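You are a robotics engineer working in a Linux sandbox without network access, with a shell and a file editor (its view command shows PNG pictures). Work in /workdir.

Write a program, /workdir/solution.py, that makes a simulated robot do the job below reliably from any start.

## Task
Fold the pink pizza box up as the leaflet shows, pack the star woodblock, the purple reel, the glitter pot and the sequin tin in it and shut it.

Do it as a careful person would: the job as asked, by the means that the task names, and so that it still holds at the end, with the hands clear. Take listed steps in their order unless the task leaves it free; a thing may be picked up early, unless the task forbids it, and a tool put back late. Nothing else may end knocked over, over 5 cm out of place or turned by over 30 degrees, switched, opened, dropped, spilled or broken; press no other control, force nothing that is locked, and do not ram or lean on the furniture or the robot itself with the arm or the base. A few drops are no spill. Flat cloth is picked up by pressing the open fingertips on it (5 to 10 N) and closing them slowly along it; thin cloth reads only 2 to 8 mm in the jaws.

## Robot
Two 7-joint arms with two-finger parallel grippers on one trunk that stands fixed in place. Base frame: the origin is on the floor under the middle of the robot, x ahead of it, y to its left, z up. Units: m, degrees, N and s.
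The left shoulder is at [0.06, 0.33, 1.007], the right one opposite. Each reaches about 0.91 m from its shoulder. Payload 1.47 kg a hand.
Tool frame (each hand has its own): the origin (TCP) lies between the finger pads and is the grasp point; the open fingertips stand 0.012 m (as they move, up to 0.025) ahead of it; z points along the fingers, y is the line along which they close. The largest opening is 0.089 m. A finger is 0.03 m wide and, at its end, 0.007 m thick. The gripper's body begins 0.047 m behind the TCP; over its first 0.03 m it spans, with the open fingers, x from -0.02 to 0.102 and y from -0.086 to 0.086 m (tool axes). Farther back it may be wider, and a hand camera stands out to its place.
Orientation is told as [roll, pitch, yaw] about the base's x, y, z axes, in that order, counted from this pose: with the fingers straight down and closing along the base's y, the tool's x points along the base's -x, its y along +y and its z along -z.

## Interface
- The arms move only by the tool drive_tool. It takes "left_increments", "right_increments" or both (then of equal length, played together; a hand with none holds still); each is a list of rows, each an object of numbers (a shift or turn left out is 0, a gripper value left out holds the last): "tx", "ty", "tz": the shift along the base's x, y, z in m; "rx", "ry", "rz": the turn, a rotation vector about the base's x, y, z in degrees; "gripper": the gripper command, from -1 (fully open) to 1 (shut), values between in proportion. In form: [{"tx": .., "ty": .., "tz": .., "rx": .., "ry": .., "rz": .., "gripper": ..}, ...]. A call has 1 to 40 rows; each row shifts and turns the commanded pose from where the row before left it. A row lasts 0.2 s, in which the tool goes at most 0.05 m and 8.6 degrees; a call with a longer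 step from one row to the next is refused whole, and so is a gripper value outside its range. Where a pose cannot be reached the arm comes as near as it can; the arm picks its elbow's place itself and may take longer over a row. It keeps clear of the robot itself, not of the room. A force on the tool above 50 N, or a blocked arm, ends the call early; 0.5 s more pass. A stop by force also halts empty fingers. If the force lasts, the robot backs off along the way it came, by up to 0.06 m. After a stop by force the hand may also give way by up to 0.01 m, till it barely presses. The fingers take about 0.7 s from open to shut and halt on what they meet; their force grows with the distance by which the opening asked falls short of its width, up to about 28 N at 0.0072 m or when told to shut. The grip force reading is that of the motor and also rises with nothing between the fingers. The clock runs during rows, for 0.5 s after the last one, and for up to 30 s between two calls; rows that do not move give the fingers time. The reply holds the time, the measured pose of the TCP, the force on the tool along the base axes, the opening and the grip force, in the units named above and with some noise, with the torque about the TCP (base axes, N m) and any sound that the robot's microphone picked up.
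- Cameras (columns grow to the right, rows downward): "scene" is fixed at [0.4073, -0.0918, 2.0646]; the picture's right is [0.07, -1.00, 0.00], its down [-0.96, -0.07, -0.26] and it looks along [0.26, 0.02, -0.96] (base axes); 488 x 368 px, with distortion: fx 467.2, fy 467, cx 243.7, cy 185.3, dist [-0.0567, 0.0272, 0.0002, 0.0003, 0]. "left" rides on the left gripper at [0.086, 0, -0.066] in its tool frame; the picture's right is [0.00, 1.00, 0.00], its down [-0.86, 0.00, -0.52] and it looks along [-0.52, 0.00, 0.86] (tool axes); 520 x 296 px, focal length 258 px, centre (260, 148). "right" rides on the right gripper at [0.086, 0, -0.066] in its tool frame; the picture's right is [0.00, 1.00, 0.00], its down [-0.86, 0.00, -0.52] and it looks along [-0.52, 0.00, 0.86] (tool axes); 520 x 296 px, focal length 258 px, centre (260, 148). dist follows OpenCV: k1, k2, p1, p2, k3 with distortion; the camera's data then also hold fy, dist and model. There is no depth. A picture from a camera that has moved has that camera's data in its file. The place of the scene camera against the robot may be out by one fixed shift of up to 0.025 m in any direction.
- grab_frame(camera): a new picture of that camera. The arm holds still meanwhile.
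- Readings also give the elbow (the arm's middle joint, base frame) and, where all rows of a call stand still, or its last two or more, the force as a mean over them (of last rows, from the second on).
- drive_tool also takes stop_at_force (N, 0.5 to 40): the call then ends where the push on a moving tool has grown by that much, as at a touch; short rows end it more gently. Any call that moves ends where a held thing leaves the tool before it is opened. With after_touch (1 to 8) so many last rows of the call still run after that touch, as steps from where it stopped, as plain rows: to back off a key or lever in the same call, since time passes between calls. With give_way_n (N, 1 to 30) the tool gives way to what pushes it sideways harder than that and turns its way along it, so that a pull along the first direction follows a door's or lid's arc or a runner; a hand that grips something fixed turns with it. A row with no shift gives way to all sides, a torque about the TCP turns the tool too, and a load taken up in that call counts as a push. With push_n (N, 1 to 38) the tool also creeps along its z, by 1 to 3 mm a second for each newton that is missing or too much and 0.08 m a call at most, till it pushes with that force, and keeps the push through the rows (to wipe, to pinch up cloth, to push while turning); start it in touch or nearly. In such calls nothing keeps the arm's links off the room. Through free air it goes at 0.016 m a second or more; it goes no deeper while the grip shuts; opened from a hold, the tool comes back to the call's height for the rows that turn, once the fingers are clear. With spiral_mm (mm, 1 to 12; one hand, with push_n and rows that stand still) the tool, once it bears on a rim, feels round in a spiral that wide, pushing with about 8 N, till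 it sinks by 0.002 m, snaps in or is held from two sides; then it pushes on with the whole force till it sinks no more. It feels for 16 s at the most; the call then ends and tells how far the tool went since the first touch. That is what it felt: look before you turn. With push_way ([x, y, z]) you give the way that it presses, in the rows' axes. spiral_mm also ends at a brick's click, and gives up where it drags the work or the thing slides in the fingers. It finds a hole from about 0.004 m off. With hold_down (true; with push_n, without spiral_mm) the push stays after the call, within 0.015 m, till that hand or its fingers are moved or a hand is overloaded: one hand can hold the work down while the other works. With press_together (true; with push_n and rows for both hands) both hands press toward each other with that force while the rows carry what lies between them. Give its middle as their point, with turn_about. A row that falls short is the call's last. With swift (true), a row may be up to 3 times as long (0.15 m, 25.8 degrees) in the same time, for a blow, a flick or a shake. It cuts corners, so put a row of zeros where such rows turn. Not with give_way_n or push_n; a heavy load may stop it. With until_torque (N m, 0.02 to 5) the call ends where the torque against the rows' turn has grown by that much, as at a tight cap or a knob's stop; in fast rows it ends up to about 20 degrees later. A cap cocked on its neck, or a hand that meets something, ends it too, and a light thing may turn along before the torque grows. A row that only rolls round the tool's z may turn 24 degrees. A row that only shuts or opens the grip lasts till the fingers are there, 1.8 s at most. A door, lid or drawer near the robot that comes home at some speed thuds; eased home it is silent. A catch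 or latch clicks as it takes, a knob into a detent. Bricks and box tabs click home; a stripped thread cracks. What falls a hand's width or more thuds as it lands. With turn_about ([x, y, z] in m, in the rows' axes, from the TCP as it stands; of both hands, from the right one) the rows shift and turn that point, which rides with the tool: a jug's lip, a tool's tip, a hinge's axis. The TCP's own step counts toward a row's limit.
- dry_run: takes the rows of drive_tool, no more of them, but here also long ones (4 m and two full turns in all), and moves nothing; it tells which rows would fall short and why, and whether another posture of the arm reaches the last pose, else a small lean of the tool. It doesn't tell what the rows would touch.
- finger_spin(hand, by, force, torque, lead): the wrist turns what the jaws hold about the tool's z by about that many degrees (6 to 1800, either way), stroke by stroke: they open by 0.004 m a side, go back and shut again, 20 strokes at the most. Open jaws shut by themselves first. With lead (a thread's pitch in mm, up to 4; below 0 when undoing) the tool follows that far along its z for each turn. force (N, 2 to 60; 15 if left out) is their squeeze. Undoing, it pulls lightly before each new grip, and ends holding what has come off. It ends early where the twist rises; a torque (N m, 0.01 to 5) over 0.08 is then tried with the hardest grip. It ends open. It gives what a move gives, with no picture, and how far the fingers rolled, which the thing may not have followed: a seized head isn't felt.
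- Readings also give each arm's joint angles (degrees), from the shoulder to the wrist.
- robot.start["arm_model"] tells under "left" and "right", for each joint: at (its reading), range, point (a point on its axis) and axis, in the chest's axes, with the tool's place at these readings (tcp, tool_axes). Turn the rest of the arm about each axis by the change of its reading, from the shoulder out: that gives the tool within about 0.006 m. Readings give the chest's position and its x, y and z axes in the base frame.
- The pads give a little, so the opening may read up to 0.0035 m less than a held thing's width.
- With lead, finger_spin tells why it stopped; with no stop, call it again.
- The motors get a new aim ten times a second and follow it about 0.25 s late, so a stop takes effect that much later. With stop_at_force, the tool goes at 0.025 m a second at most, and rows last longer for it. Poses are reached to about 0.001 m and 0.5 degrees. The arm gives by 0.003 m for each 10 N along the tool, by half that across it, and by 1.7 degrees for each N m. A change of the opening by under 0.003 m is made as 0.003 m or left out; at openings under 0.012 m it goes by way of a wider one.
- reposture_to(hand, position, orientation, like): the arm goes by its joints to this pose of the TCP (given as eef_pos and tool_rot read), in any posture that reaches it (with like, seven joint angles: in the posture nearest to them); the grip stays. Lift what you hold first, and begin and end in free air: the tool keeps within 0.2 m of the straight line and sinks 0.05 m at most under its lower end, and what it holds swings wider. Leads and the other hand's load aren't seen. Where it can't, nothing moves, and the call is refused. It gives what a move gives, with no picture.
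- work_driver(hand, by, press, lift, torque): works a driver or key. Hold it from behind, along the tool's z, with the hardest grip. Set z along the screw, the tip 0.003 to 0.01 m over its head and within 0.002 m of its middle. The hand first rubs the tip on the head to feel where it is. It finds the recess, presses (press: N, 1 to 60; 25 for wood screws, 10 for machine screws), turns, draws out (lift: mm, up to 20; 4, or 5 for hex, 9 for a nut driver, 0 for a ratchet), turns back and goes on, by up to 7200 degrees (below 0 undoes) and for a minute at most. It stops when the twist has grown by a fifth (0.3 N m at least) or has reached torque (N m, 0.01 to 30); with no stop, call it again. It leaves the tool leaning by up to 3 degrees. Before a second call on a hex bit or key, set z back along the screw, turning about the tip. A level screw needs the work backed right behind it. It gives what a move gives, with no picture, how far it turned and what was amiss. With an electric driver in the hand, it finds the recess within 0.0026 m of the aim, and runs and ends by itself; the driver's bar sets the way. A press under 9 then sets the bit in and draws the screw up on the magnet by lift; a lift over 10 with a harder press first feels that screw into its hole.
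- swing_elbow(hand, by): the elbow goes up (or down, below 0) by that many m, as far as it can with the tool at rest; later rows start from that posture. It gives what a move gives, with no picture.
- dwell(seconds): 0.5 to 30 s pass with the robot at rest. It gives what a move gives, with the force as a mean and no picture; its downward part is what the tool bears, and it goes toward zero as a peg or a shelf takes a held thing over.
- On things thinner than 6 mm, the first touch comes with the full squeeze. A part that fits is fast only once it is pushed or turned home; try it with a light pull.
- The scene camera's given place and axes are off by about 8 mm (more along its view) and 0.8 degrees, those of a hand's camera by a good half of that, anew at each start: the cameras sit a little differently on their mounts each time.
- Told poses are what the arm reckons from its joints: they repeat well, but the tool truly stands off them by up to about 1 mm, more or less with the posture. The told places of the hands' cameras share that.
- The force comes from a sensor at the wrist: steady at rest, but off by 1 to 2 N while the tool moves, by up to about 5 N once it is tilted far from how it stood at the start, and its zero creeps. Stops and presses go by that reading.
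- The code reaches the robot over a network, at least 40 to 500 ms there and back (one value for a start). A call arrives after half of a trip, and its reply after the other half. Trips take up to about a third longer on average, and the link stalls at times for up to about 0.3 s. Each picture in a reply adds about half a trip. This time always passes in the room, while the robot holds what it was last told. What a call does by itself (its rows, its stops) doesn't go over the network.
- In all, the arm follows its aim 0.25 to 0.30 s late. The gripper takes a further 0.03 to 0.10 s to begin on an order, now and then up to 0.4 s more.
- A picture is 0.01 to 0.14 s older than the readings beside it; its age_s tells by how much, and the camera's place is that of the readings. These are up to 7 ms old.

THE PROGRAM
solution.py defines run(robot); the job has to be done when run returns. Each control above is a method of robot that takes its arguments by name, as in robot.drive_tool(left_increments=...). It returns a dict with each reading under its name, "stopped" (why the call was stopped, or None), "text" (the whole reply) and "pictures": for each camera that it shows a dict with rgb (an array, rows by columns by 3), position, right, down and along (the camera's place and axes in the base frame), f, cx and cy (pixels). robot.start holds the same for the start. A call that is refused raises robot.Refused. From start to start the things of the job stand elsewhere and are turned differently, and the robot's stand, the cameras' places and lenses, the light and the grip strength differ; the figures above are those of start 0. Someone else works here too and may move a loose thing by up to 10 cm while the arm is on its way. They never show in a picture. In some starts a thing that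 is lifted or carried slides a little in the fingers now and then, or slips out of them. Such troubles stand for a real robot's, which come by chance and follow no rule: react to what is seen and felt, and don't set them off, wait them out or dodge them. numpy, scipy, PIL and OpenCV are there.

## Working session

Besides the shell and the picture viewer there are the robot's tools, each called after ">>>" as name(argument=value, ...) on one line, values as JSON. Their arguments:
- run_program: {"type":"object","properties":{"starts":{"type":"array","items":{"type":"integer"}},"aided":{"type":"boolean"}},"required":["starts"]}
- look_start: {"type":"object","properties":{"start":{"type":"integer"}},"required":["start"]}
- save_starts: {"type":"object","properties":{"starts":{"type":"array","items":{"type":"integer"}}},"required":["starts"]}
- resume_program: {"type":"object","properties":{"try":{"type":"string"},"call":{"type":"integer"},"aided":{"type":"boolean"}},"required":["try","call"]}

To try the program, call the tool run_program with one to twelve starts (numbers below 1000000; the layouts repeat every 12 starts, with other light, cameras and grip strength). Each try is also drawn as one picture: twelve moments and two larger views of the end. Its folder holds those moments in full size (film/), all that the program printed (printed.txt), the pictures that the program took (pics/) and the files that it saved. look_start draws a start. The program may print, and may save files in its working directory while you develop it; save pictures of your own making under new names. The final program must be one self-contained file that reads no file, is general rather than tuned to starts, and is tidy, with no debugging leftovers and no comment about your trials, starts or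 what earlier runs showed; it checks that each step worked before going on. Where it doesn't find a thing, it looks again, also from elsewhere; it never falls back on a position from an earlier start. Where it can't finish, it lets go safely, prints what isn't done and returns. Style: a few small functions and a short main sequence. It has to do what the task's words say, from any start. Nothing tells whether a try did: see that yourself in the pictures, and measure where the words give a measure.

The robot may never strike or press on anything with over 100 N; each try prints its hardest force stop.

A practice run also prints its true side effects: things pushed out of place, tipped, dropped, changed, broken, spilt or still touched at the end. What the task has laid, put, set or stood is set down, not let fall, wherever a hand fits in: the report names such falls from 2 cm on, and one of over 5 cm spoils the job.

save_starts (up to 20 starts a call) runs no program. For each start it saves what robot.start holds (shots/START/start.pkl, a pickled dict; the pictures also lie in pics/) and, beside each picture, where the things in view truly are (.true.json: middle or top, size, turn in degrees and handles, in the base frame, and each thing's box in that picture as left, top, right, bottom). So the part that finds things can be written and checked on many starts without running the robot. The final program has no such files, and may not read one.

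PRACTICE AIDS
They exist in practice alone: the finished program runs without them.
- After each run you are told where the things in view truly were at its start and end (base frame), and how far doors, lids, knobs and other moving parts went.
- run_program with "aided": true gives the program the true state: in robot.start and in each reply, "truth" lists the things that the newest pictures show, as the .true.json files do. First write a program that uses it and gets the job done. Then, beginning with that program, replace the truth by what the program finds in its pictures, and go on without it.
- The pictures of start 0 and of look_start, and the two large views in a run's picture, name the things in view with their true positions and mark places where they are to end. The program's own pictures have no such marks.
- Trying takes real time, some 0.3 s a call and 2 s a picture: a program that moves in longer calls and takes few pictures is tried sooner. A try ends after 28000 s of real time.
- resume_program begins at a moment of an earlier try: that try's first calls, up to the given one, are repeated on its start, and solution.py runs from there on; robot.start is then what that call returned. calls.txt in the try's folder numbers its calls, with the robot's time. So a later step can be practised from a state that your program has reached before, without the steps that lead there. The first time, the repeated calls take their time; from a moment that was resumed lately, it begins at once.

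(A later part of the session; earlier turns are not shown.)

>>> run_program(starts=[55,50,51,52,54,57])

```text
start 55: the program ran to its end; ended at 1151 s after 598 calls; force stops 0; side effects: none; picture: runs/065_start55/film.png
truly, at the start (base frame, m): pink pizza box middle [0.596, -0.262, 0.741], turned 173.0 degrees; star woodblock middle [0.82, -0.131, 0.752], turned 144.0 degrees; pink pizza box inside top [0.596, -0.264, 0.743], turned 173.0 degrees; purple reel middle [0.911, -0.153, 0.75], turned -7.0 degrees; glitter pot middle [0.736, 0.069, 0.752], turned -3.0 degrees; sequin tin middle [0.778, -0.337, 0.75], turned 136.0 degrees; pink pizza box right side middle [0.496, -0.25, 0.741], turned to 0.0 degrees (shut 90.0, open 0.0); pink pizza box right back ear middle [0.484, -0.354, 0.741], turned to 0.0 degrees (shut 90.0, open 0.0); pink pizza box right front ear middle [0.509, -0.144, 0.741], turned to 0.0 degrees (shut 90.0, open 0.0); pink pizza box right lid wing middle [0.481, -0.459, 0.741], turned to 0.0 degrees (shut 90.0, open 0.0); pink pizza box back wall middle [0.584, -0.367, 0.741], turned to -0.0 degrees (shut 90.0, open 0.0); pink pizza box front wall middle [0.609, -0.157, 0.741], turned to -0.0 degrees (shut 90.0, open 0.0); pink pizza box wall top middle [0.612, -0.135, 0.741], turned to 0.0 degrees (shut 90.0, open 0.0); pink pizza box inner wall middle [0.614, -0.113, 0.741], turned to 0.0 degrees (shut 90.0, open 0.0); pink pizza box lid middle [0.572, -0.467, 0.741], turned to 0.0 degrees (shut 90.0, open 0.0)
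truly, at the end (base frame, m): pink pizza box middle [0.575, -0.072, 0.741], turned 0.0 degrees; pink pizza box inside top [0.575, -0.071, 0.743], turned 0.0 degrees; glitter pot middle [0.543, -0.108, 0.755], turned 13.0 degrees; pink pizza box wall top middle [0.575, -0.156, 0.78], turned to 82.8 degrees (shut 90.0, open 0.0); pink pizza box front wall middle [0.574, -0.159, 0.761], turned to 89.3 degrees (shut 90.0, open 0.0); pink pizza box lid flap middle [0.575, -0.148, 0.765], turned to 86.2 degrees (shut 90.0, open 0.0)
truly, parts that move: pink pizza box right side turns from 90 (shut) to 0 (open) degrees: 0 at the start, 0 to 145.6 on the way, 88.8 at the end; pink pizza box right back ear turns from 90 (shut) to 0 (open) degrees: 0 at the start, -27.4 to 170.3 on the way, 89.3 at the end; pink pizza box right front ear turns from 90 (shut) to 0 (open) degrees: 0 at the start, -27.4 to 161 on the way, 89.5 at the end; pink pizza box right lid wing turns from 90 (shut) to 0 (open) degrees: 0 at the start, 0 to 151.5 on the way, 86.8 at the end; pink pizza box back wall turns from 90 (shut) to 0 (open) degrees: -0 at the start, -0 to 90.7 on the way, 87.5 at the end; pink pizza box front wall turns from 90 (shut) to 0 (open) degrees: -0 at the start, -0 to 90.9 on the way, 89.3 at the end; pink pizza box wall top turns from 90 (shut) to 0 (open) degrees: 0 at the start, 0 to 97.9 on the way, 82.8 at the end; pink pizza box inner wall turns from 90 (shut) to 0 (open) degrees: 0 at the start, 0 to 109.3 on the way, 96.9 at the end
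The box is folded, packed and shut.

start 50: the program ran to its end; ended at 1313 s after 586 calls; force stops 0; side effects: none; picture: runs/065_start50/film.png
truly, at the start (base frame, m): pink pizza box middle [0.643, -0.013, 0.741], turned 165.0 degrees; star woodblock middle [0.639, 0.229, 0.752], turned 118.0 degrees; pink pizza box inside top [0.643, -0.014, 0.743], turned 165.0 degrees; purple reel middle [0.882, 0.126, 0.75], turned 174.0 degrees; glitter pot middle [0.77, -0.177, 0.752], turned 107.0 degrees; sequin tin middle [0.763, -0.376, 0.75], turned -67.0 degrees; pink pizza box right lid wing middle [0.5, -0.19, 0.741], turned to 0.0 degrees (shut 90.0, open 0.0); pink pizza box lid middle [0.589, -0.212, 0.741], turned to 0.0 degrees (shut 90.0, open 0.0); pink pizza box lid flap middle [0.564, -0.304, 0.741], turned to 0.0 degrees (shut 90.0, open 0.0); pink pizza box back wall middle [0.616, -0.115, 0.741], turned to -0.0 degrees (shut 90.0, open 0.0); pink pizza box right back ear middle [0.519, -0.088, 0.741], turned to 0.0 degrees (shut 90.0, open 0.0); pink pizza box left lid wing middle [0.677, -0.238, 0.741], turned to 0.0 degrees (shut 90.0, open 0.0); pink pizza box left back ear middle [0.713, -0.14, 0.741], turned to 0.0 degrees (shut 90.0, open 0.0); pink pizza box right side middle [0.546, 0.014, 0.741], turned to 0.0 degrees (shut 90.0, open 0.0); pink pizza box left side middle [0.741, -0.039, 0.741], turned to 0.0 degrees (shut 90.0, open 0.0); pink pizza box right front ear middle [0.575, 0.117, 0.741], turned to 0.0 degrees (shut 90.0, open 0.0)
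truly, at the end (base frame, m): pink pizza box inside top [0.577, -0.074, 0.743], turned -2.0 degrees; purple reel middle [0.608, -0.053, 0.753], turned -174.0 degrees; pink pizza box wall top middle [0.574, -0.159, 0.78], turned to 84.6 degrees (shut 90.0, open 0.0); pink pizza box inner wall middle [0.574, -0.156, 0.761], turned to 94.7 degrees (shut 90.0, open 0.0)
truly, parts that move: pink pizza box right lid wing turns from 90 (shut) to 0 (open) degrees: 0 at the start, 0 to 162.5 on the way, 90.6 at the end; pink pizza box lid turns from 90 (shut) to 0 (open) degrees: 0 at the start, -0.9 to 93.2 on the way, 93.2 at the end; pink pizza box lid flap turns from 90 (shut) to 0 (open) degrees: 0 at the start, -0.4 to 116.5 on the way, 85.5 at the end; pink pizza box back wall turns from 90 (shut) to 0 (open) degrees: -0 at the start, -0.1 to 90.7 on the way, 86.7 at the end; pink pizza box right back ear turns from 90 (shut) to 0 (open) degrees: 0 at the start, -40.9 to 172 on the way, 89.4 at the end; pink pizza box left lid wing turns from 90 (shut) to 0 (open) degrees: 0 at the start, 0 to 172 on the way, 95.1 at the end; pink pizza box left back ear turns from 90 (shut) to 0 (open) degrees: 0 at the start, -50.4 to 169.8 on the way, 89.3 at the end; pink pizza box right side turns from 90 (shut) to 0 (open) degrees: 0 at the start, 0 to 149.2 on the way, 88.9 at the end
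The box is folded, packed and shut.

start 51: the program ran to its end; ended at 1291 s after 703 calls; force stops 1, the hardest at 50 N; side effects: none; picture: runs/065_start51/film.png
truly, at the start (base frame, m): pink pizza box middle [0.607, -0.03, 0.741], turned -172.0 degrees; star woodblock middle [0.625, 0.287, 0.752], turned 32.0 degrees; pink pizza box inside top [0.607, -0.032, 0.743], turned -172.0 degrees; purple reel middle [0.716, 0.243, 0.75], turned -120.0 degrees; glitter pot middle [0.527, 0.218, 0.752], turned -147.0 degrees; sequin tin middle [0.8, -0.225, 0.75], turned -98.0 degrees; pink pizza box inner wall middle [0.587, 0.119, 0.741], turned to 0.0 degrees (shut 90.0, open 0.0); pink pizza box right back ear middle [0.521, -0.147, 0.741], turned to 0.0 degrees (shut 90.0, open 0.0); pink pizza box right front ear middle [0.493, 0.062, 0.741], turned to 0.0 degrees (shut 90.0, open 0.0); pink pizza box wall top middle [0.59, 0.097, 0.741], turned to 0.0 degrees (shut 90.0, open 0.0); pink pizza box right side middle [0.507, -0.043, 0.741], turned to 0.0 degrees (shut 90.0, open 0.0); pink pizza box front wall middle [0.593, 0.075, 0.741], turned to -0.0 degrees (shut 90.0, open 0.0); pink pizza box right lid wing middle [0.544, -0.249, 0.741], turned to 0.0 degrees (shut 90.0, open 0.0); pink pizza box back wall middle [0.621, -0.135, 0.741], turned to -0.0 degrees (shut 90.0, open 0.0); pink pizza box lid middle [0.634, -0.234, 0.741], turned to 0.0 degrees (shut 90.0, open 0.0); pink pizza box left front ear middle [0.692, 0.089, 0.741], turned to 0.0 degrees (shut 90.0, open 0.0)
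truly, at the end (base frame, m): pink pizza box middle [0.578, -0.074, 0.741], turned -1.0 degrees; pink pizza box inside top [0.578, -0.072, 0.743], turned -1.0 degrees; glitter pot middle [0.545, -0.109, 0.755], turned -133.0 degrees; pink pizza box wall top middle [0.577, -0.157, 0.78], turned to 86.4 degrees (shut 90.0, open 0.0); pink pizza box front wall middle [0.577, -0.16, 0.761], turned to 89.2 degrees (shut 90.0, open 0.0); pink pizza box inner wall middle [0.577, -0.153, 0.761], turned to 93.0 degrees (shut 90.0, open 0.0)
truly, parts that move: pink pizza box inner wall turns from 90 (shut) to 0 (open) degrees: 0 at the start, 0 to 109.5 on the way, 93 at the end; pink pizza box right back ear turns from 90 (shut) to 0 (open) degrees: 0 at the start, -27.9 to 172 on the way, 89.3 at the end; pink pizza box right front ear turns from 90 (shut) to 0 (open) degrees: 0 at the start, -27.9 to 162.3 on the way, 89.4 at the end; pink pizza box wall top turns from 90 (shut) to 0 (open) degrees: 0 at the start, 0 to 97.3 on the way, 86.4 at the end; pink pizza box right side turns from 90 (shut) to 0 (open) degrees: 0 at the start, 0 to 146.2 on the way, 88.9 at the end; pink pizza box front wall turns from 90 (shut) to 0 (open) degrees: -0 at the start, -0 to 90.9 on the way, 89.2 at the end; pink pizza box right lid wing turns from 90 (shut) to 0 (open) degrees: 0 at the start, 0 to 146.9 on the way, 86.8 at the end; pink pizza box back wall turns from 90 (shut) to 0 (open) degrees: -0 at the start, -0 to 90.7 on the way, 86.6 at the end
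packing the star woodblock: it slipped out of the fingers
packing the star woodblock: something is in the way of the right hand
packing the star woodblock: the star woodblock is not in the box
packing the star woodblock: the right hand was stopped: stopped in row 4 (right hand): the force on the tool passed its limit at 50 N (the readings are from after the stop); the commanded pose is now the measured one
packing the star woodblock: something is in the way of the right hand
packing the purple reel: the purple reel had to be set aside first
The box is folded, packed and shut.

start 52: the program ran to its end; ended at 1108 s after 575 calls; force stops 0; side effects: none; picture: runs/065_start52/film.png
truly, at the start (base frame, m): pink pizza box middle [0.642, -0.334, 0.741], turned 6.0 degrees; star woodblock middle [0.638, 0.179, 0.752], turned 124.0 degrees; pink pizza box inside top [0.642, -0.332, 0.743], turned 6.0 degrees; purple reel middle [0.868, 0.13, 0.75], turned -111.0 degrees; glitter pot middle [0.821, -0.206, 0.752], turned 76.0 degrees; sequin tin middle [0.718, -0.56, 0.75], turned -7.0 degrees; pink pizza box lid flap middle [0.611, -0.033, 0.741], turned to 0.0 degrees (shut 90.0, open 0.0); pink pizza box left side middle [0.542, -0.344, 0.741], turned to 0.0 degrees (shut 90.0, open 0.0); pink pizza box left back ear middle [0.532, -0.239, 0.741], turned to 0.0 degrees (shut 90.0, open 0.0); pink pizza box left front ear middle [0.553, -0.45, 0.741], turned to 0.0 degrees (shut 90.0, open 0.0); pink pizza box left lid wing middle [0.53, -0.135, 0.741], turned to 0.0 degrees (shut 90.0, open 0.0); pink pizza box lid middle [0.621, -0.128, 0.741], turned to 0.0 degrees (shut 90.0, open 0.0); pink pizza box back wall middle [0.631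, -0.228, 0.741], turned to -0.0 degrees (shut 90.0, open 0.0); pink pizza box right lid wing middle [0.712, -0.116, 0.741], turned to 0.0 degrees (shut 90.0, open 0.0); pink pizza box front wall middle [0.653, -0.439, 0.741], turned to -0.0 degrees (shut 90.0, open 0.0); pink pizza box wall top middle [0.655, -0.461, 0.741], turned to 0.0 degrees (shut 90.0, open 0.0)
truly, at the end (base frame, m): pink pizza box middle [0.577, 0.072, 0.741], turned -179.0 degrees; pink pizza box inside top [0.577, 0.07, 0.743], turned -179.0 degrees; pink pizza box wall top middle [0.576, 0.155, 0.78], turned to 82.2 degrees (shut 90.0, open 0.0); pink pizza box front wall middle [0.575, 0.158, 0.761], turned to 89.3 degrees (shut 90.0, open 0.0); pink pizza box inner wall middle [0.576, 0.151, 0.762], turned to 97.0 degrees (shut 90.0, open 0.0); pink pizza box lid flap middle [0.576, 0.148, 0.765], turned to 88.7 degrees (shut 90.0, open 0.0)
truly, parts that move: pink pizza box lid flap turns from 90 (shut) to 0 (open) degrees: 0 at the start, 0 to 112.4 on the way, 88.7 at the end; pink pizza box left side turns from 90 (shut) to 0 (open) degrees: 0 at the start, 0 to 144.7 on the way, 88.8 at the end; pink pizza box left back ear turns from 90 (shut) to 0 (open) degrees: 0 at the start, -25.2 to 171.1 on the way, 89.4 at the end; pink pizza box left front ear turns from 90 (shut) to 0 (open) degrees: 0 at the start, -25.2 to 163.9 on the way, 89.5 at the end; pink pizza box left lid wing turns from 90 (shut) to 0 (open) degrees: 0 at the start, -0.1 to 155.8 on the way, 86.7 at the end; pink pizza box lid turns from 90 (shut) to 0 (open) degrees: 0 at the start, -0.8 to 90.7 on the way, 90.7 at the end; pink pizza box back wall turns from 90 (shut) to 0 (open) degrees: -0 at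 the start, -0 to 90.7 on the way, 89 at the end; pink pizza box right lid wing turns from 90 (shut) to 0 (open) degrees: 0 at the start, -0.1 to 172 on the way, 94.8 at the end
The box is folded, packed and shut.

start 54: the program ran to its end; ended at 1261 s after 573 calls; force stops 0; side effects: none; picture: runs/065_start54/film.png
truly, at the start (base frame, m): pink pizza box middle [0.62, -0.09, 0.741], turned 175.0 degrees; star woodblock middle [0.877, 0.156, 0.752], turned 82.0 degrees; pink pizza box inside top [0.62, -0.092, 0.743], turned 175.0 degrees; purple reel middle [0.771, 0.192, 0.75], turned -97.0 degrees; glitter pot middle [0.777, 0.093, 0.752], turned -122.0 degrees; sequin tin middle [0.813, -0.281, 0.75], turned -20.0 degrees; pink pizza box right back ear middle [0.512, -0.187, 0.741], turned to 0.0 degrees (shut 90.0, open 0.0); pink pizza box right lid wing middle [0.513, -0.291, 0.741], turned to 0.0 degrees (shut 90.0, open 0.0); pink pizza box right side middle [0.52, -0.082, 0.741], turned to 0.0 degrees (shut 90.0, open 0.0); pink pizza box back wall middle [0.612, -0.195, 0.741], turned to -0.0 degrees (shut 90.0, open 0.0); pink pizza box lid middle [0.604, -0.296, 0.741], turned to 0.0 degrees (shut 90.0, open 0.0); black thumb nut middle [0.59, 0.915, 0.747], turned -90.0 degrees; pink pizza box lid flap middle [0.596, -0.391, 0.741], turned to 0.0 degrees (shut 90.0, open 0.0); pink pizza box right front ear middle [0.529, 0.024, 0.741], turned to 0.0 degrees (shut 90.0, open 0.0); feed block middle [0.685, 0.88, 0.762], turned -87.0 degrees; pink pizza box left lid wing middle [0.695, -0.306, 0.741], turned to 0.0 degrees (shut 90.0, open 0.0)
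truly, at the end (base frame, m): pink pizza box middle [0.575, -0.071, 0.741], turned -1.0 degrees; pink pizza box inside top [0.575, -0.069, 0.743], turned -1.0 degrees; glitter pot middle [0.544, -0.104, 0.755], turned -104.0 degrees; pink pizza box wall top middle [0.574, -0.154, 0.78], turned to 83.5 degrees (shut 90.0, open 0.0); pink pizza box inner wall middle [0.574, -0.151, 0.762], turned to 96.6 degrees (shut 90.0, open 0.0)
truly, parts that move: pink pizza box right back ear turns from 90 (shut) to 0 (open) degrees: 0 at the start, -25.7 to 172 on the way, 90.9 at the end; pink pizza box right lid wing turns from 90 (shut) to 0 (open) degrees: 0 at the start, -0.1 to 155.7 on the way, 86.8 at the end; pink pizza box right side turns from 90 (shut) to 0 (open) degrees: 0 at the start, 0 to 145 on the way, 88.9 at the end; pink pizza box back wall turns from 90 (shut) to 0 (open) degrees: -0 at the start, -0.3 to 90.7 on the way, 86.8 at the end; pink pizza box lid turns from 90 (shut) to 0 (open) degrees: 0 at the start, -0.8 to 93 on the way, 93 at the end; pink pizza box lid flap turns from 90 (shut) to 0 (open) degrees: 0 at the start, -0.3 to 107 on the way, 84.9 at the end; pink pizza box right front ear turns from 90 (shut) to 0 (open) degrees: 0 at the start, -25.7 to 165.4 on the way, 89.5 at the end; pink pizza box left lid wing turns from 90 (shut) to 0 (open) degrees: 0 at the start, 0 to 172 on the way, 95.6 at the end
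The box is folded, packed and shut.

start 57: the program ran to its end; ended at 1113 s after 571 calls; force stops 0; side effects: none; picture: runs/065_start57/film.png
truly, at the start (base frame, m): pink pizza box middle [0.639, 0.023, 0.741], turned -175.0 degrees; star woodblock middle [0.828, 0.152, 0.752], turned -121.0 degrees; pink pizza box inside top [0.639, 0.021, 0.743], turned -175.0 degrees; purple reel middle [0.74, 0.246, 0.75], turned 78.0 degrees; glitter pot middle [0.814, -0.155, 0.752], turned -76.0 degrees; sequin tin middle [0.799, -0.319, 0.75], turned -2.0 degrees; pink pizza box right front ear middle [0.53, 0.121, 0.741], turned to 0.0 degrees (shut 90.0, open 0.0); pink pizza box right lid wing middle [0.565, -0.193, 0.741], turned to 0.0 degrees (shut 90.0, open 0.0); pink pizza box right back ear middle [0.547, -0.09, 0.741], turned to 0.0 degrees (shut 90.0, open 0.0); pink pizza box inner wall middle [0.626, 0.172, 0.741], turned to 0.0 degrees (shut 90.0, open 0.0); pink pizza box wall top middle [0.628, 0.15, 0.741], turned to 0.0 degrees (shut 90.0, open 0.0); pink pizza box right side middle [0.538, 0.014, 0.741], turned to 0.0 degrees (shut 90.0, open 0.0); pink pizza box front wall middle [0.63, 0.128, 0.741], turned to -0.0 degrees (shut 90.0, open 0.0); pink pizza box lid middle [0.656, -0.183, 0.741], turned to 0.0 degrees (shut 90.0, open 0.0); pink pizza box lid flap middle [0.664, -0.279, 0.741], turned to 0.0 degrees (shut 90.0, open 0.0); pink pizza box back wall middle [0.647, -0.083, 0.741], turned to -0.0 degrees (shut 90.0, open 0.0)
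truly, at the end (base frame, m): pink pizza box middle [0.573, -0.074, 0.741], turned -2.0 degrees; pink pizza box inside top [0.573, -0.072, 0.743], turned -2.0 degrees; purple reel middle [0.606, -0.049, 0.753], turned 80.0 degrees; pink pizza box wall top middle [0.57, -0.157, 0.78], turned to 82.0 degrees (shut 90.0, open 0.0); pink pizza box front wall middle [0.57, -0.161, 0.761], turned to 89.3 degrees (shut 90.0, open 0.0); pink pizza box inner wall middle [0.57, -0.153, 0.762], turned to 96.9 degrees (shut 90.0, open 0.0)
truly, parts that move: pink pizza box right front ear turns from 90 (shut) to 0 (open) degrees: 0 at the start, -28.5 to 162.3 on the way, 89.5 at the end; pink pizza box right lid wing turns from 90 (shut) to 0 (open) degrees: 0 at the start, -0.1 to 155.6 on the way, 86.8 at the end; pink pizza box right back ear turns from 90 (shut) to 0 (open) degrees: 0 at the start, -28.5 to 171.7 on the way, 90.1 at the end; pink pizza box inner wall turns from 90 (shut) to 0 (open) degrees: 0 at the start, 0 to 108.6 on the way, 96.9 at the end; pink pizza box wall top turns from 90 (shut) to 0 (open) degrees: 0 at the start, 0 to 96.8 on the way, 82 at the end; pink pizza box right side turns from 90 (shut) to 0 (open) degrees: 0 at the start, 0 to 146.4 on the way, 88.9 at the end; pink pizza box front wall turns from 90 (shut) to 0 (open) degrees: -0 at the start, -0 to 90.7 on the way, 89.3 at the end; pink pizza box lid turns from 90 (shut) to 0 (open) degrees: 0 at the start, -0.8 to 93 on the way, 93 at the end
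packing the glitter pot: the glitter pot has been moved
The box is folded, packed and shut.
```

```bash
cd /workdir; md5sum solution.py; ls runs | tail -20; ls runs/*065_start51* ; cat runs/*065_start51*/printed.txt
```

```text
441ce6b7da7ce3d167598419e3238112  solution.py
057_start26
061_start113
061_start142
061_start26
061_start27
062_start113
063_start36
063_start37
063_start41
063_start43
063_start44
063_start47
064_start41
065_start50
065_start51
065_start52
065_start54
065_start55
065_start57
fake
calls.txt
film
film.png
pics
printed.txt
solution.py
packing the star woodblock: it slipped out of the fingers
packing the star woodblock: something is in the way of the right hand
packing the star woodblock: the star woodblock is not in the box
packing the star woodblock: the right hand was stopped: stopped in row 4 (right hand): the force on the tool passed its limit at 50 N (the readings are from after the stop); the commanded pose is now the measured one
packing the star woodblock: something is in the way of the right hand
packing the purple reel: the purple reel had to be set aside first
The box is folded, packed and shut.
```

```bash
cd /workdir; cat src/6_pack.py
```

```text
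# ---------------------------------------------------------------- packing and shutting

SLOTS = {'star woodblock': (32, -40), 'purple reel': (32, 28),
         'glitter pot': (-30, -34), 'sequin tin': (-30, 32)}
CARRY_HEIGHT = .049
EASY_REACH = .78
OPEN_BY = .028  # how much wider than a thing the fingers open
MARGIN = .005  # that the hand keeps from the box and from other things
FALLEN_TILT = 40
RIGHTING = 50  # turned by this much, a thing that lies on its side settles on its face


def things_on_table(job, view):
    return find_things(view, (job.edge, -.8), (job.edge + .55, .8), .002)


def close_up(hand, thing):
    """See a thing and its neighbours from straight above, following it if it has been moved."""
    for height in (.24, .24, .2, .3, .24):
        outward = level(thing.middle - shoulder(hand.side))
        point = thing.middle - unit(outward) * .02
        view = hand.look_down(point, height, azimuth(outward))
        others = find_things(view, point - .16, point + .16, .001)
        seen = others.pop(thing.name, None)
        if seen and length(seen.middle - thing.middle) < .02:
            return view, seen, list(others.values())
        thing = seen or thing
    raise Failed(f'the {thing.name} is not where it was')


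def grasp_pose(base, yaw, tilt, width):
    """The pose that holds a thing standing at base, the fingers leaning out along yaw."""
    tip = base + heading(yaw) * .006 * sin(tilt) + UP * (.004 + .015 * abs(sin(tilt)))
    return by_tip(tip, leaning(heading(yaw), tilt, heading(yaw)), width)


def least_tilt(hand, base, yaw):
    """How far the fingers have to lean for the wrist to be in reach."""
    return next((tilt for tilt in range(5, 56, 5)
                 if hand.reaches(*grasp_pose(base, yaw, tilt, .07)[:2])), 60)


def in_tray(box, point):
    return (abs(box.local(point)[:2]) < 80).all()


def obstacles(box, others):
    rings = [other.middle + UP * .025 + heading(angle) * THINGS[other.name][0][0] * .55 * MM
             for other in others for angle in range(0, 360, 20)]
    return np.vstack([rim_points(box)] + rings)


def room_to_grasp(grasp, width, points):
    """How far the open hand stays from these points on its way down."""
    position, R, opening = grasp_pose(*grasp, width + OPEN_BY)
    return min(room((position + UP * z, R, opening), points) for z in (0, .02, .05, .09, .14))


def room_to_carry(box, grasps, width, height):
    """How far the hand stays from the box on its way through these places."""
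    points, rooms = rim_points(box), []
    for first, second in zip(grasps, grasps[1:]):
        for t in np.linspace(0, 1, 12):
            place, yaw, tilt = (a + (b - a) * t for a, b in zip(first, second))
            carried = level(place) + UP * (TABLE + height)
            rooms.append(room(grasp_pose(carried, yaw, tilt, width), points))
    return min(rooms)


def choose_grasp(box, hand, thing, others, least):
    """The place, yaw and tilt to grasp with, and the width across the thing.

    It is to be in reach and clear of the neighbours, and if it can, square to the thing's sides.
    """
    base, points = thing.middle + UP * .003 * in_tray(box, thing.middle), obstacles(box, others)
    outward = azimuth(base - shoulder(hand.side))
    cornered = thing.fallen or thing.name in ('star woodblock', 'sequin tin')
    options = []
    for turn in 5 * (round((outward - thing.yaw) / 5) + np.arange(-15, 16)):
        quarters = 2 * (turn // 180) + 1 if thing.fallen else round(turn / 90)
        yaw, width = thing.yaw + turn, THINGS[thing.name][0][1 - quarters % 2] * MM
        tilt = least_tilt(hand, base, yaw)
        grasp = base, yaw, max(tilt, least)
        cramped = max(0, MARGIN - room_to_grasp(grasp, width, points)) / MM
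        askew = abs(turn - 90 * quarters) * cornered
        options.append((abs(yaw - outward) + 3 * askew + 15 * cramped + 200 * (tilt > 55),
                        grasp, width))
    return min(options, key=lambda option: option[0])[1:]


def pick(job, hand, view, thing, grasp, width):
    """Grasp a thing that this view shows."""
    position, R, opening = grasp_pose(*grasp, width + OPEN_BY)
    hand.travel((position + UP * (.07 if thing.fallen else .05), R, opening), OVER_LID)
    if likeness(thing, view, job.view(hand.side)) < (.3 if thing.fallen else .5):
        raise Failed(f'the {thing.name} has been moved')
    hand.travel((position, R, opening), 0)
    hand.jaws(0.)
    if not .017 < hand.opening < width + .016:
        raise Failed(f'the {thing.name} is not between the fingers')


def carry(hand, grasps, height):
    """Take what is held through places, each with a yaw and a tilt, low down, and set it down."""
    width = hand.opening

    def pose(place, yaw, tilt, lift):
        return grasp_pose(place + UP * lift, yaw, tilt, width)[:2] + (None,)

    hand.follow([pose(*grasps[0], .008)], .005, carrying=True)
    hand.follow([pose(*grasp, TABLE + height - grasp[0][2]) for grasp in grasps]
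                + [pose(*grasps[-1], .022)], .02, carrying=True)
    if hand.opening < .012:
        raise Failed('it slipped out of the fingers')
    if not hand.follow([pose(*grasps[-1], -.011)], .003, carrying=True, stop_at_force=3):
        hand.follow([pose(*grasps[-1], .04), pose(*grasps[0], .04)], .02)
        raise Failed('there is nothing to set it on')
    hand.jaws(hand.opening + .008)
    hand.shift(UP * .012, .006)


def gaps(box, shift, points):
    """How far the low parts of the box stay from each of these points on a slide."""
    rim = rim_points(box)
    rim = rim[rim[:, 2] < TABLE + .03]
    hull = cv2.convexHull(np.float32(np.vstack([rim, rim + shift])[:, :2] / MM))
    return -MM * np.array([cv2.pointPolygonTest(hull, (x, y), True) for x, y, _ in points / MM])


def in_the_way(job, points, shift):
    """Whether the blank sweeps over these points on its slide, and whether later work does."""
    circle = length(points[:, :2] - (job.edge + .04, 0)) < .3
    return gaps(job.box, shift, points) < .035, circle | (points[:, 0] < job.edge + .085)


def bare_spots(job, view):
    """The places in a picture where the table is bare for 5 cm around."""
    rgb, points = view.plan((job.edge, -.7), (job.edge + .45, .7), .003, 0)
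    classes = colour_classes(rgb, .003)
    bare = cv2.erode(np.uint8(classes['table'] & classes['even']), disc(17), borderValue=0)
    return points[::3, ::3][bare[::3, ::3] > 0]


def free_spots(job, scene, hand, start, shift, reach):
    """The bare places within that reach that are out of the way: first those that stay so."""
    def costs(spots):
        now, later = in_the_way(job, spots, shift)
        _, soon = in_the_way(job, spots * (1, .95, 1) - (.012, 0, 0), shift)
        return length(spots - start) + (later | soon) + 10 * (now | (hand.distance(spots) > reach))

    spots = bare_spots(job, scene)
    if not (costs(spots) < 1).any():
        aside = np.array([job.edge + .14, .42 * SIDE[hand.side], 0])
        spots = np.concatenate([spots, bare_spots(job, hand.look_down(aside, .4))])
    return spots[np.argsort(costs(spots))[:np.sum(costs(spots) < 10)]]


def set_aside(job, scene, thing, shift=0.):
    """Move a thing to a free place, and lay it flat there if it has fallen on its side."""
    box, hand = job.box, job.nearest_hand(thing.middle)
    view, thing, others = close_up(hand, thing)
    grasp, width = choose_grasp(box, hand, thing, others, FALLEN_TILT if thing.fallen else 20)
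    if room_to_grasp(grasp, width, rim_points(box)) < -MARGIN and not in_tray(box, grasp[0]):
        raise Failed(f'the {thing.name} lies too near the box')
    height = CARRY_HEIGHT if in_tray(box, grasp[0]) else .035
    for spot in free_spots(job, scene, hand, thing.middle, shift, .66 if thing.fallen else .74):
        end = spot, azimuth(spot - shoulder(hand.side)), grasp[2] - RIGHTING * thing.fallen
        if room_to_carry(box, [grasp, end], width, height) > -MARGIN:
            pick(job, hand, view, thing, grasp, width)
            return carry(hand, [grasp, end], height)
    raise Failed('there is no free place on the table')


def clear_way(job, sliding):
    """Set aside the things that lie in the way of the slide, or else of the folding."""
    for _ in range(2 * len(THINGS)):
        scene = find_box(job)
        shift = way_to_work(job, 'side')
        for thing in things_on_table(job, scene).values():
            now, later = in_the_way(job, thing.middle[None], shift)
            far = job.nearest_hand(thing.middle).distance(thing.middle) > EASY_REACH
            if now[0] if sliding else later[0] or far:
                set_aside(job, scene, thing, shift)
                break
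        else:
            return
    raise Failed('things still lie in the way')


def packed_things(job, expected):
    """The things that lie flat well inside the box; looks from elsewhere while one is missed."""
    front, back, packed = job.front_hand, job.lid_hand, set()
    for hand, other, x, y, height in ((front, back, -45, 0, .27), (front, back, -30, -70, .24),
                                      (back, front, -30, 0, .33), (front, back, -30, 0, .36)):
        if not expected <= packed:
            other.rest()
            view = hand.look_down(job.box.at(x, y), height)
            seen = find_things(view, job.box.origin - .2, job.box.origin + .2, .001)
            packed |= {name for name, middle, _, fallen in seen.values() if not fallen
                       and (abs(job.box.local(middle)[:2]) + THINGS[name][0][0] / 2 < 68).all()}
    return packed


def seek(job, scene, name):
    """Find a thing in the scene camera's view, or else from above with either hand."""
    seen = things_on_table(job, scene)
    for hand in job.hands:
        for x, y in ((.1, .05), (.25, .15), (.1, .35), (.25, .45)):
            if name not in seen:
                point = np.array([job.edge + x, y * SIDE[hand.side], 0])
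                seen = things_on_table(job, hand.look_down(point, .36))
        hand.rest()
    if name not in seen:
        raise Failed(f'the {name} is not to be seen')
    return seen[name]


def route(box, hand, thing, others):
    """The grasps on a thing's way round the open lid, its width, and whether that way is clear."""
    square, side = azimuth(box.ex), box.local(thing.middle)[1]
    way = [box.at(190, y) for y in (350, 40) if side > max(y - 60, 60)]
    way.append(box.at(*SLOTS[thing.name], 3))
    least = max(least_tilt(hand, place, square) for place in way)
    grasp, width = choose_grasp(box, hand, thing, others, least)
    grasps = [grasp] + [(place, square, grasp[2]) for place in way]
    gap = min(room_to_grasp(grasp, width, rim_points(box)),
              room_to_carry(box, grasps, width, CARRY_HEIGHT))
    return grasps, width, in_tray(box, thing.middle) or gap > MARGIN and grasp[2] <= 40


def slides_freely(box, shift, things):
    places = np.array([t.middle for t in things if not in_tray(box, t.middle)]).reshape(-1, 3)
    return (gaps(box, shift, places) > np.minimum(gaps(box, 0, places), .03) - .002).all()


def way_clear(box, hand, thing, others):
    """The least shift along the table's edge that takes the box well clear of a thing."""
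    for y in sorted(np.arange(-16, 13) * .02, key=abs):
        shift = np.array([0, y * np.sign(box.ey[1]), 0])
        moved = box.changed(shift)
        if slides_freely(box, shift, [thing] + others):
            grasp, width = choose_grasp(moved, hand, thing, others, FALLEN_TILT)
            if room_to_grasp(grasp, width, rim_points(moved)) > MARGIN + abs(y) ** .5 / 20:
                return shift
    raise Failed(f'the {thing.name} lies too near the box')


def pack(job, name, packed):
    """Put a thing in its place in the box; one that lies badly for that is first set aside."""
    scene = find_box(job)
    thing = seek(job, scene, name)
    others = [other for other in things_on_table(job, scene).values() if other.name != name]
    inspect(job, job.front_hand, 0, .33)
    back = way_to_work(job, 'lid') * (0, 1, 0)
    if length(back) > .035 and slides_freely(job.box, back, [thing] + others):
        slide_tray(job, back)
    job.front_hand.rest()
    hand = job.nearest_hand(thing.middle)
    grasps, width, clear = route(job.box, hand, thing, others)
    if clear:
        view, thing, near = close_up(hand, thing)
        grasps, width, clear = route(job.box, hand, thing, near)
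    if thing.fallen or not clear:
        if not in_tray(job.box, thing.middle):
            slide_tray(job, way_clear(job.box, hand, thing, others))
        set_aside(job, scene, thing)
        raise Failed(f'the {name} had to be set aside first')
    pick(job, hand, view, thing, grasps[0], width)
    carry(hand, grasps, CARRY_HEIGHT)
    hand.rest()
    packed = packed_things(job, packed | {name})
    if name not in packed:
        raise Failed(f'the {name} is not in the box')
    return packed


def draw_in(job):
    """Slide the box wholly onto the table."""
    inspect(job, job.front_hand, 0, .33)
    slide_tray(job, way_to_work(job, 'shut'))


def on_cover(box, angle, radius):
    """A point on the outside of the lid, which turns with the back wall until that stands."""
    if angle <= 90:
        return on_lid(box, 0, 38.5 + radius, angle, -1.5), lid_axes(box, angle)[1]
    return on_panel(box.at(0, 86.5, 40), box.ey, UP, radius, angle)


def shut(job):
    """Bring the lid over with one hand while the other steadies the box and tucks the flap in."""
    inspect(job, job.front_hand, 0, .33)
    box, front, back = job.box, job.front_hand, job.lid_hand
    lid = box.angles['back wall'] + box.angles['lid']

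    def lifting(angle):
        return touching(*on_cover(box, angle, 146), leaning(-box.ey, 48, box.ex))

    def lowering(angle):
        behind = box.at(0, np.interp(angle, (135, 163), (94, 88.5)), 33)
        return spanning(behind, on_cover(box, angle, 67)[0], box.ex)

    def tucking(y, z, tilt):
        R = leaning(box.ey, tilt, -box.ey)
        return by_tip(box.at(0, y, z) + R[:, 0] * .015, R, 0.)

    front.travel(by_tip(box.at(0, -78, 56), leaning(box.ey, 25, box.ex), 0.))
    front.hold_down(12)
    start, R, _ = lifting(max(lid - 14, 8))
    back.travel((start + box.ey * .05, R, 0.), .19)
    back.follow([lifting(a) for a in sweep(max(lid - 14, 8), 135, 4)], .012, pause=1)
    back.follow([lowering(135)], .008, pause=1)
    front.pressing = False
    front.shift(UP * .022, .004)
    front.shift(UP * .01 - box.ey * .08)
    front.travel(tucking(-125, 30, 15), .09)
    front.follow([tucking(-88.5, 30, 15)], .005)
    back.follow([lowering(a) for a in sweep(135, 163, 4)], .006, pause=1)
    front.follow([tucking(-92, 34, 15), tucking(-92, 46, 10), tucking(-76.5, 45, 5)], .003, pause=1)
    back.follow([lowering(a) for a in sweep(163, 175, 2)], .002, pause=1)
    front.follow([tucking(-95, 45, 5), tucking(-95, 75, 0), tucking(-61, 75, 0)], .008)
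    front.touch_down(.045)
    front.press(8, [{}] * 10)
    back.shift(UP * .03, .004)
    back.rest()
    job.call('dwell', seconds=10)
    front.release()
    job.box = box.changed(angles={'back wall': 88, 'lid': 92, 'flap': 85})
    angles = inspect(job, front, -40, .28, [('lid', 30, 100)])
    if angles['back wall'] + angles['lid'] < 174:
        raise Failed('the lid does not stay down')
```

View /workdir/runs/065_start51/film.png

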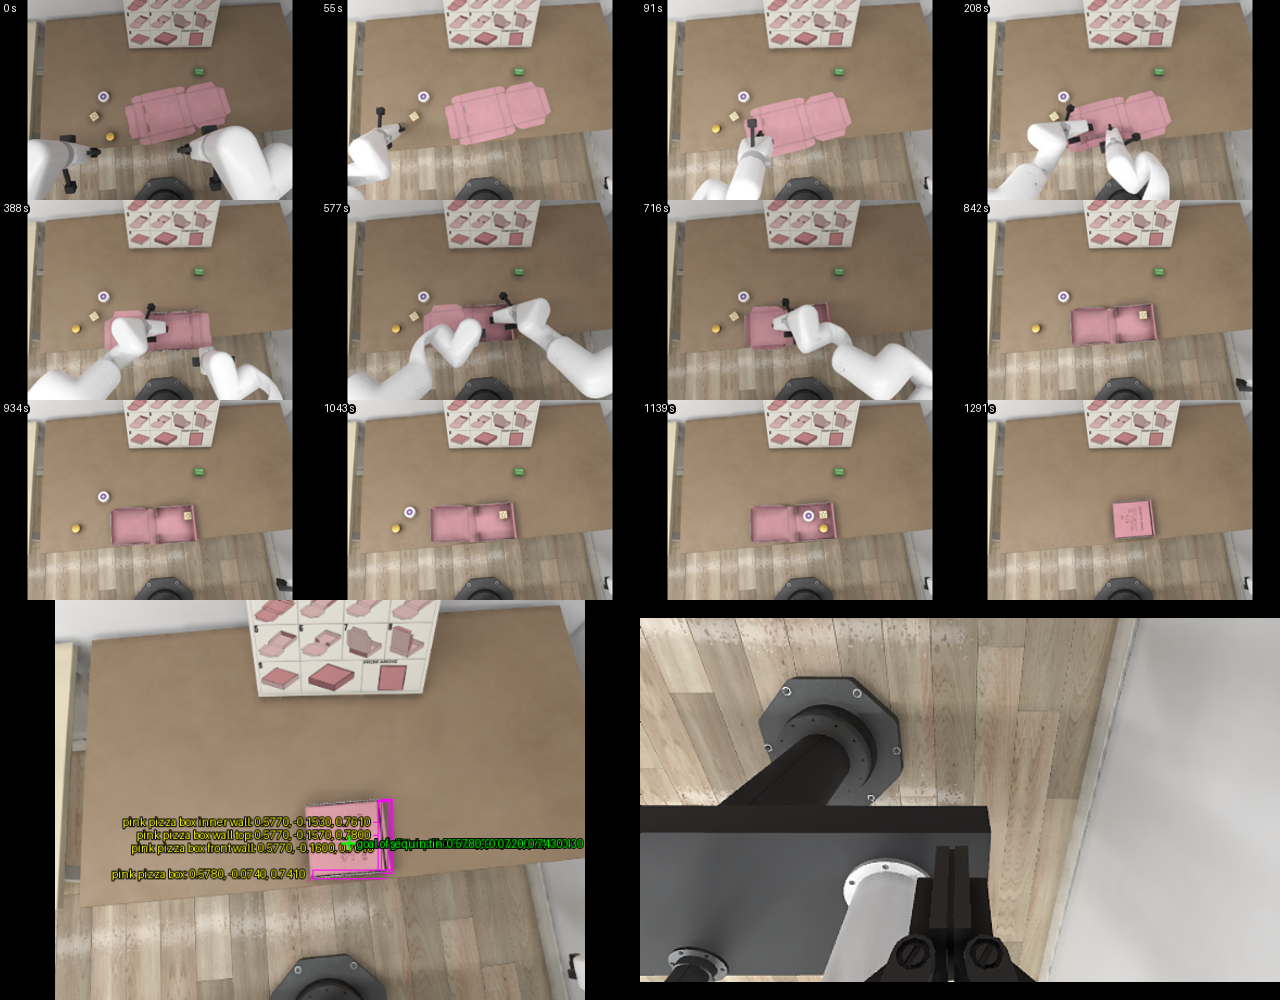

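```bash
cd /workdir; cat dev/pics.py; wc -l runs/065_start51/calls.txt; ls runs/065_start51/pics | grep png | tr '\n' ' '; tail -260 runs/065_start51/calls.txt | cut -c1-110 | awk 'NR%1==0' | head -10
```

```text
import sys,glob,json; A=sys.argv[1:]; sys.argv=sys.argv[:1]
exec(open('/workdir/dev/off.py').read())
def raw(run):
    run=glob.glob('/workdir/runs/'+run)[0]; out={}
    for f in sorted(glob.glob(run+'/pics/*.png'),key=lambda f:int(f.split('/')[-1].split('_')[0])):
        c=json.load(open(f[:-4]+'.json')); c['rgb']=cv2.imread(f)[:,:,::-1].copy(); n,cam=f.split('/')[-1][:-4].split('_')
        out[int(n)]=View(cam,c,{k:np.zeros(6) for k in ('scene','left','right')})
    return out
def label(v,k,sc=1):
    im=draw(None,v,sc); cv2.putText(im,f'{k} {v.camera}',(4,16),0,.55,(0,0,255),2); return im
if A:
    V=raw(A[0])
    if len(A)==1: print(' '.join(f'{k}{V[k].camera[0]}' for k in V))
    else: sheet([label(V[int(k)],k,float(A[2]) if len(A)>2 else 1) for k in A[1].split(',')],int(A[3]) if len(A)>3 else 3)
703 runs/065_start51/calls.txt
000_left.png 000_right.png 000_scene.png 004_scene.png 005_scene.png 009_right.png 014_right.png 019_right.png 024_right.png 028_scene.png 033_left.png 036_left.png 049_scene.png 061_scene.png 062_scene.png 066_left.png 073_left.png 078_left.png 083_left.png 089_right.png 094_right.png 099_right.png 105_right.png 108_scene.png 117_right.png 136_right.png 144_scene.png 147_left.png 159_scene.png 170_left.png 187_left.png 203_scene.png 212_scene.png 221_right.png 235_right.png 248_right.png 260_right.png 279_right.png 295_scene.png 305_scene.png 314_left.png 324_left.png 334_left.png 346_left.png 360_left.png 373_left.png 385_left.png 391_right.png 424_scene.png 429_left.png 431_scene.png 434_right.png 439_left.png 442_left.png 452_scene.png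 453_scene.png 458_right.png 463_right.png 466_right.png 471_scene.png 472_scene.png 476_right.png 481_right.png 485_right.png 499_right.png 505_right.png 511_left.png 515_right.png 517_scene.png 518_scene.png 521_right.png 526_right.png 530_right.png 534_scene.png 535_scene.png 539_right.png 544_right.png 547_right.png 552_scene.png 553_scene.png 557_right.png 562_right.png 565_right.png 578_right.png 581_scene.png 584_right.png 589_left.png 594_left.png 597_left.png 607_scene.png 608_scene.png 612_right.png 617_left.png 620_left.png 633_right.png 636_scene.png 641_right.png 647_left.png 651_left.png 665_right.png 668_scene.png 672_right.png 677_right.png 680_right.png 693_right.png 697_right.png 708_right.png 714_right.png 748_right.png 444 869.0 s drive_tool
445 870.2 s drive_tool
446 872.1 s drive_tool
447 874.8 s drive_tool
448 876.6 s drive_tool
449 877.8 s drive_tool
450 879.4 s drive_tool
451 881.5 s reposture_to
452 884.3 s drive_tool
453 885.8 s drive_tool
```

```bash
cd /workdir; python3 dev/pics.py '065_start51' 439,442,458,463,466,476,481,485,499,505,511,515,521,526,530,539,544,547,578,665,680,693 0.8 4
```

```text
(no output)
```

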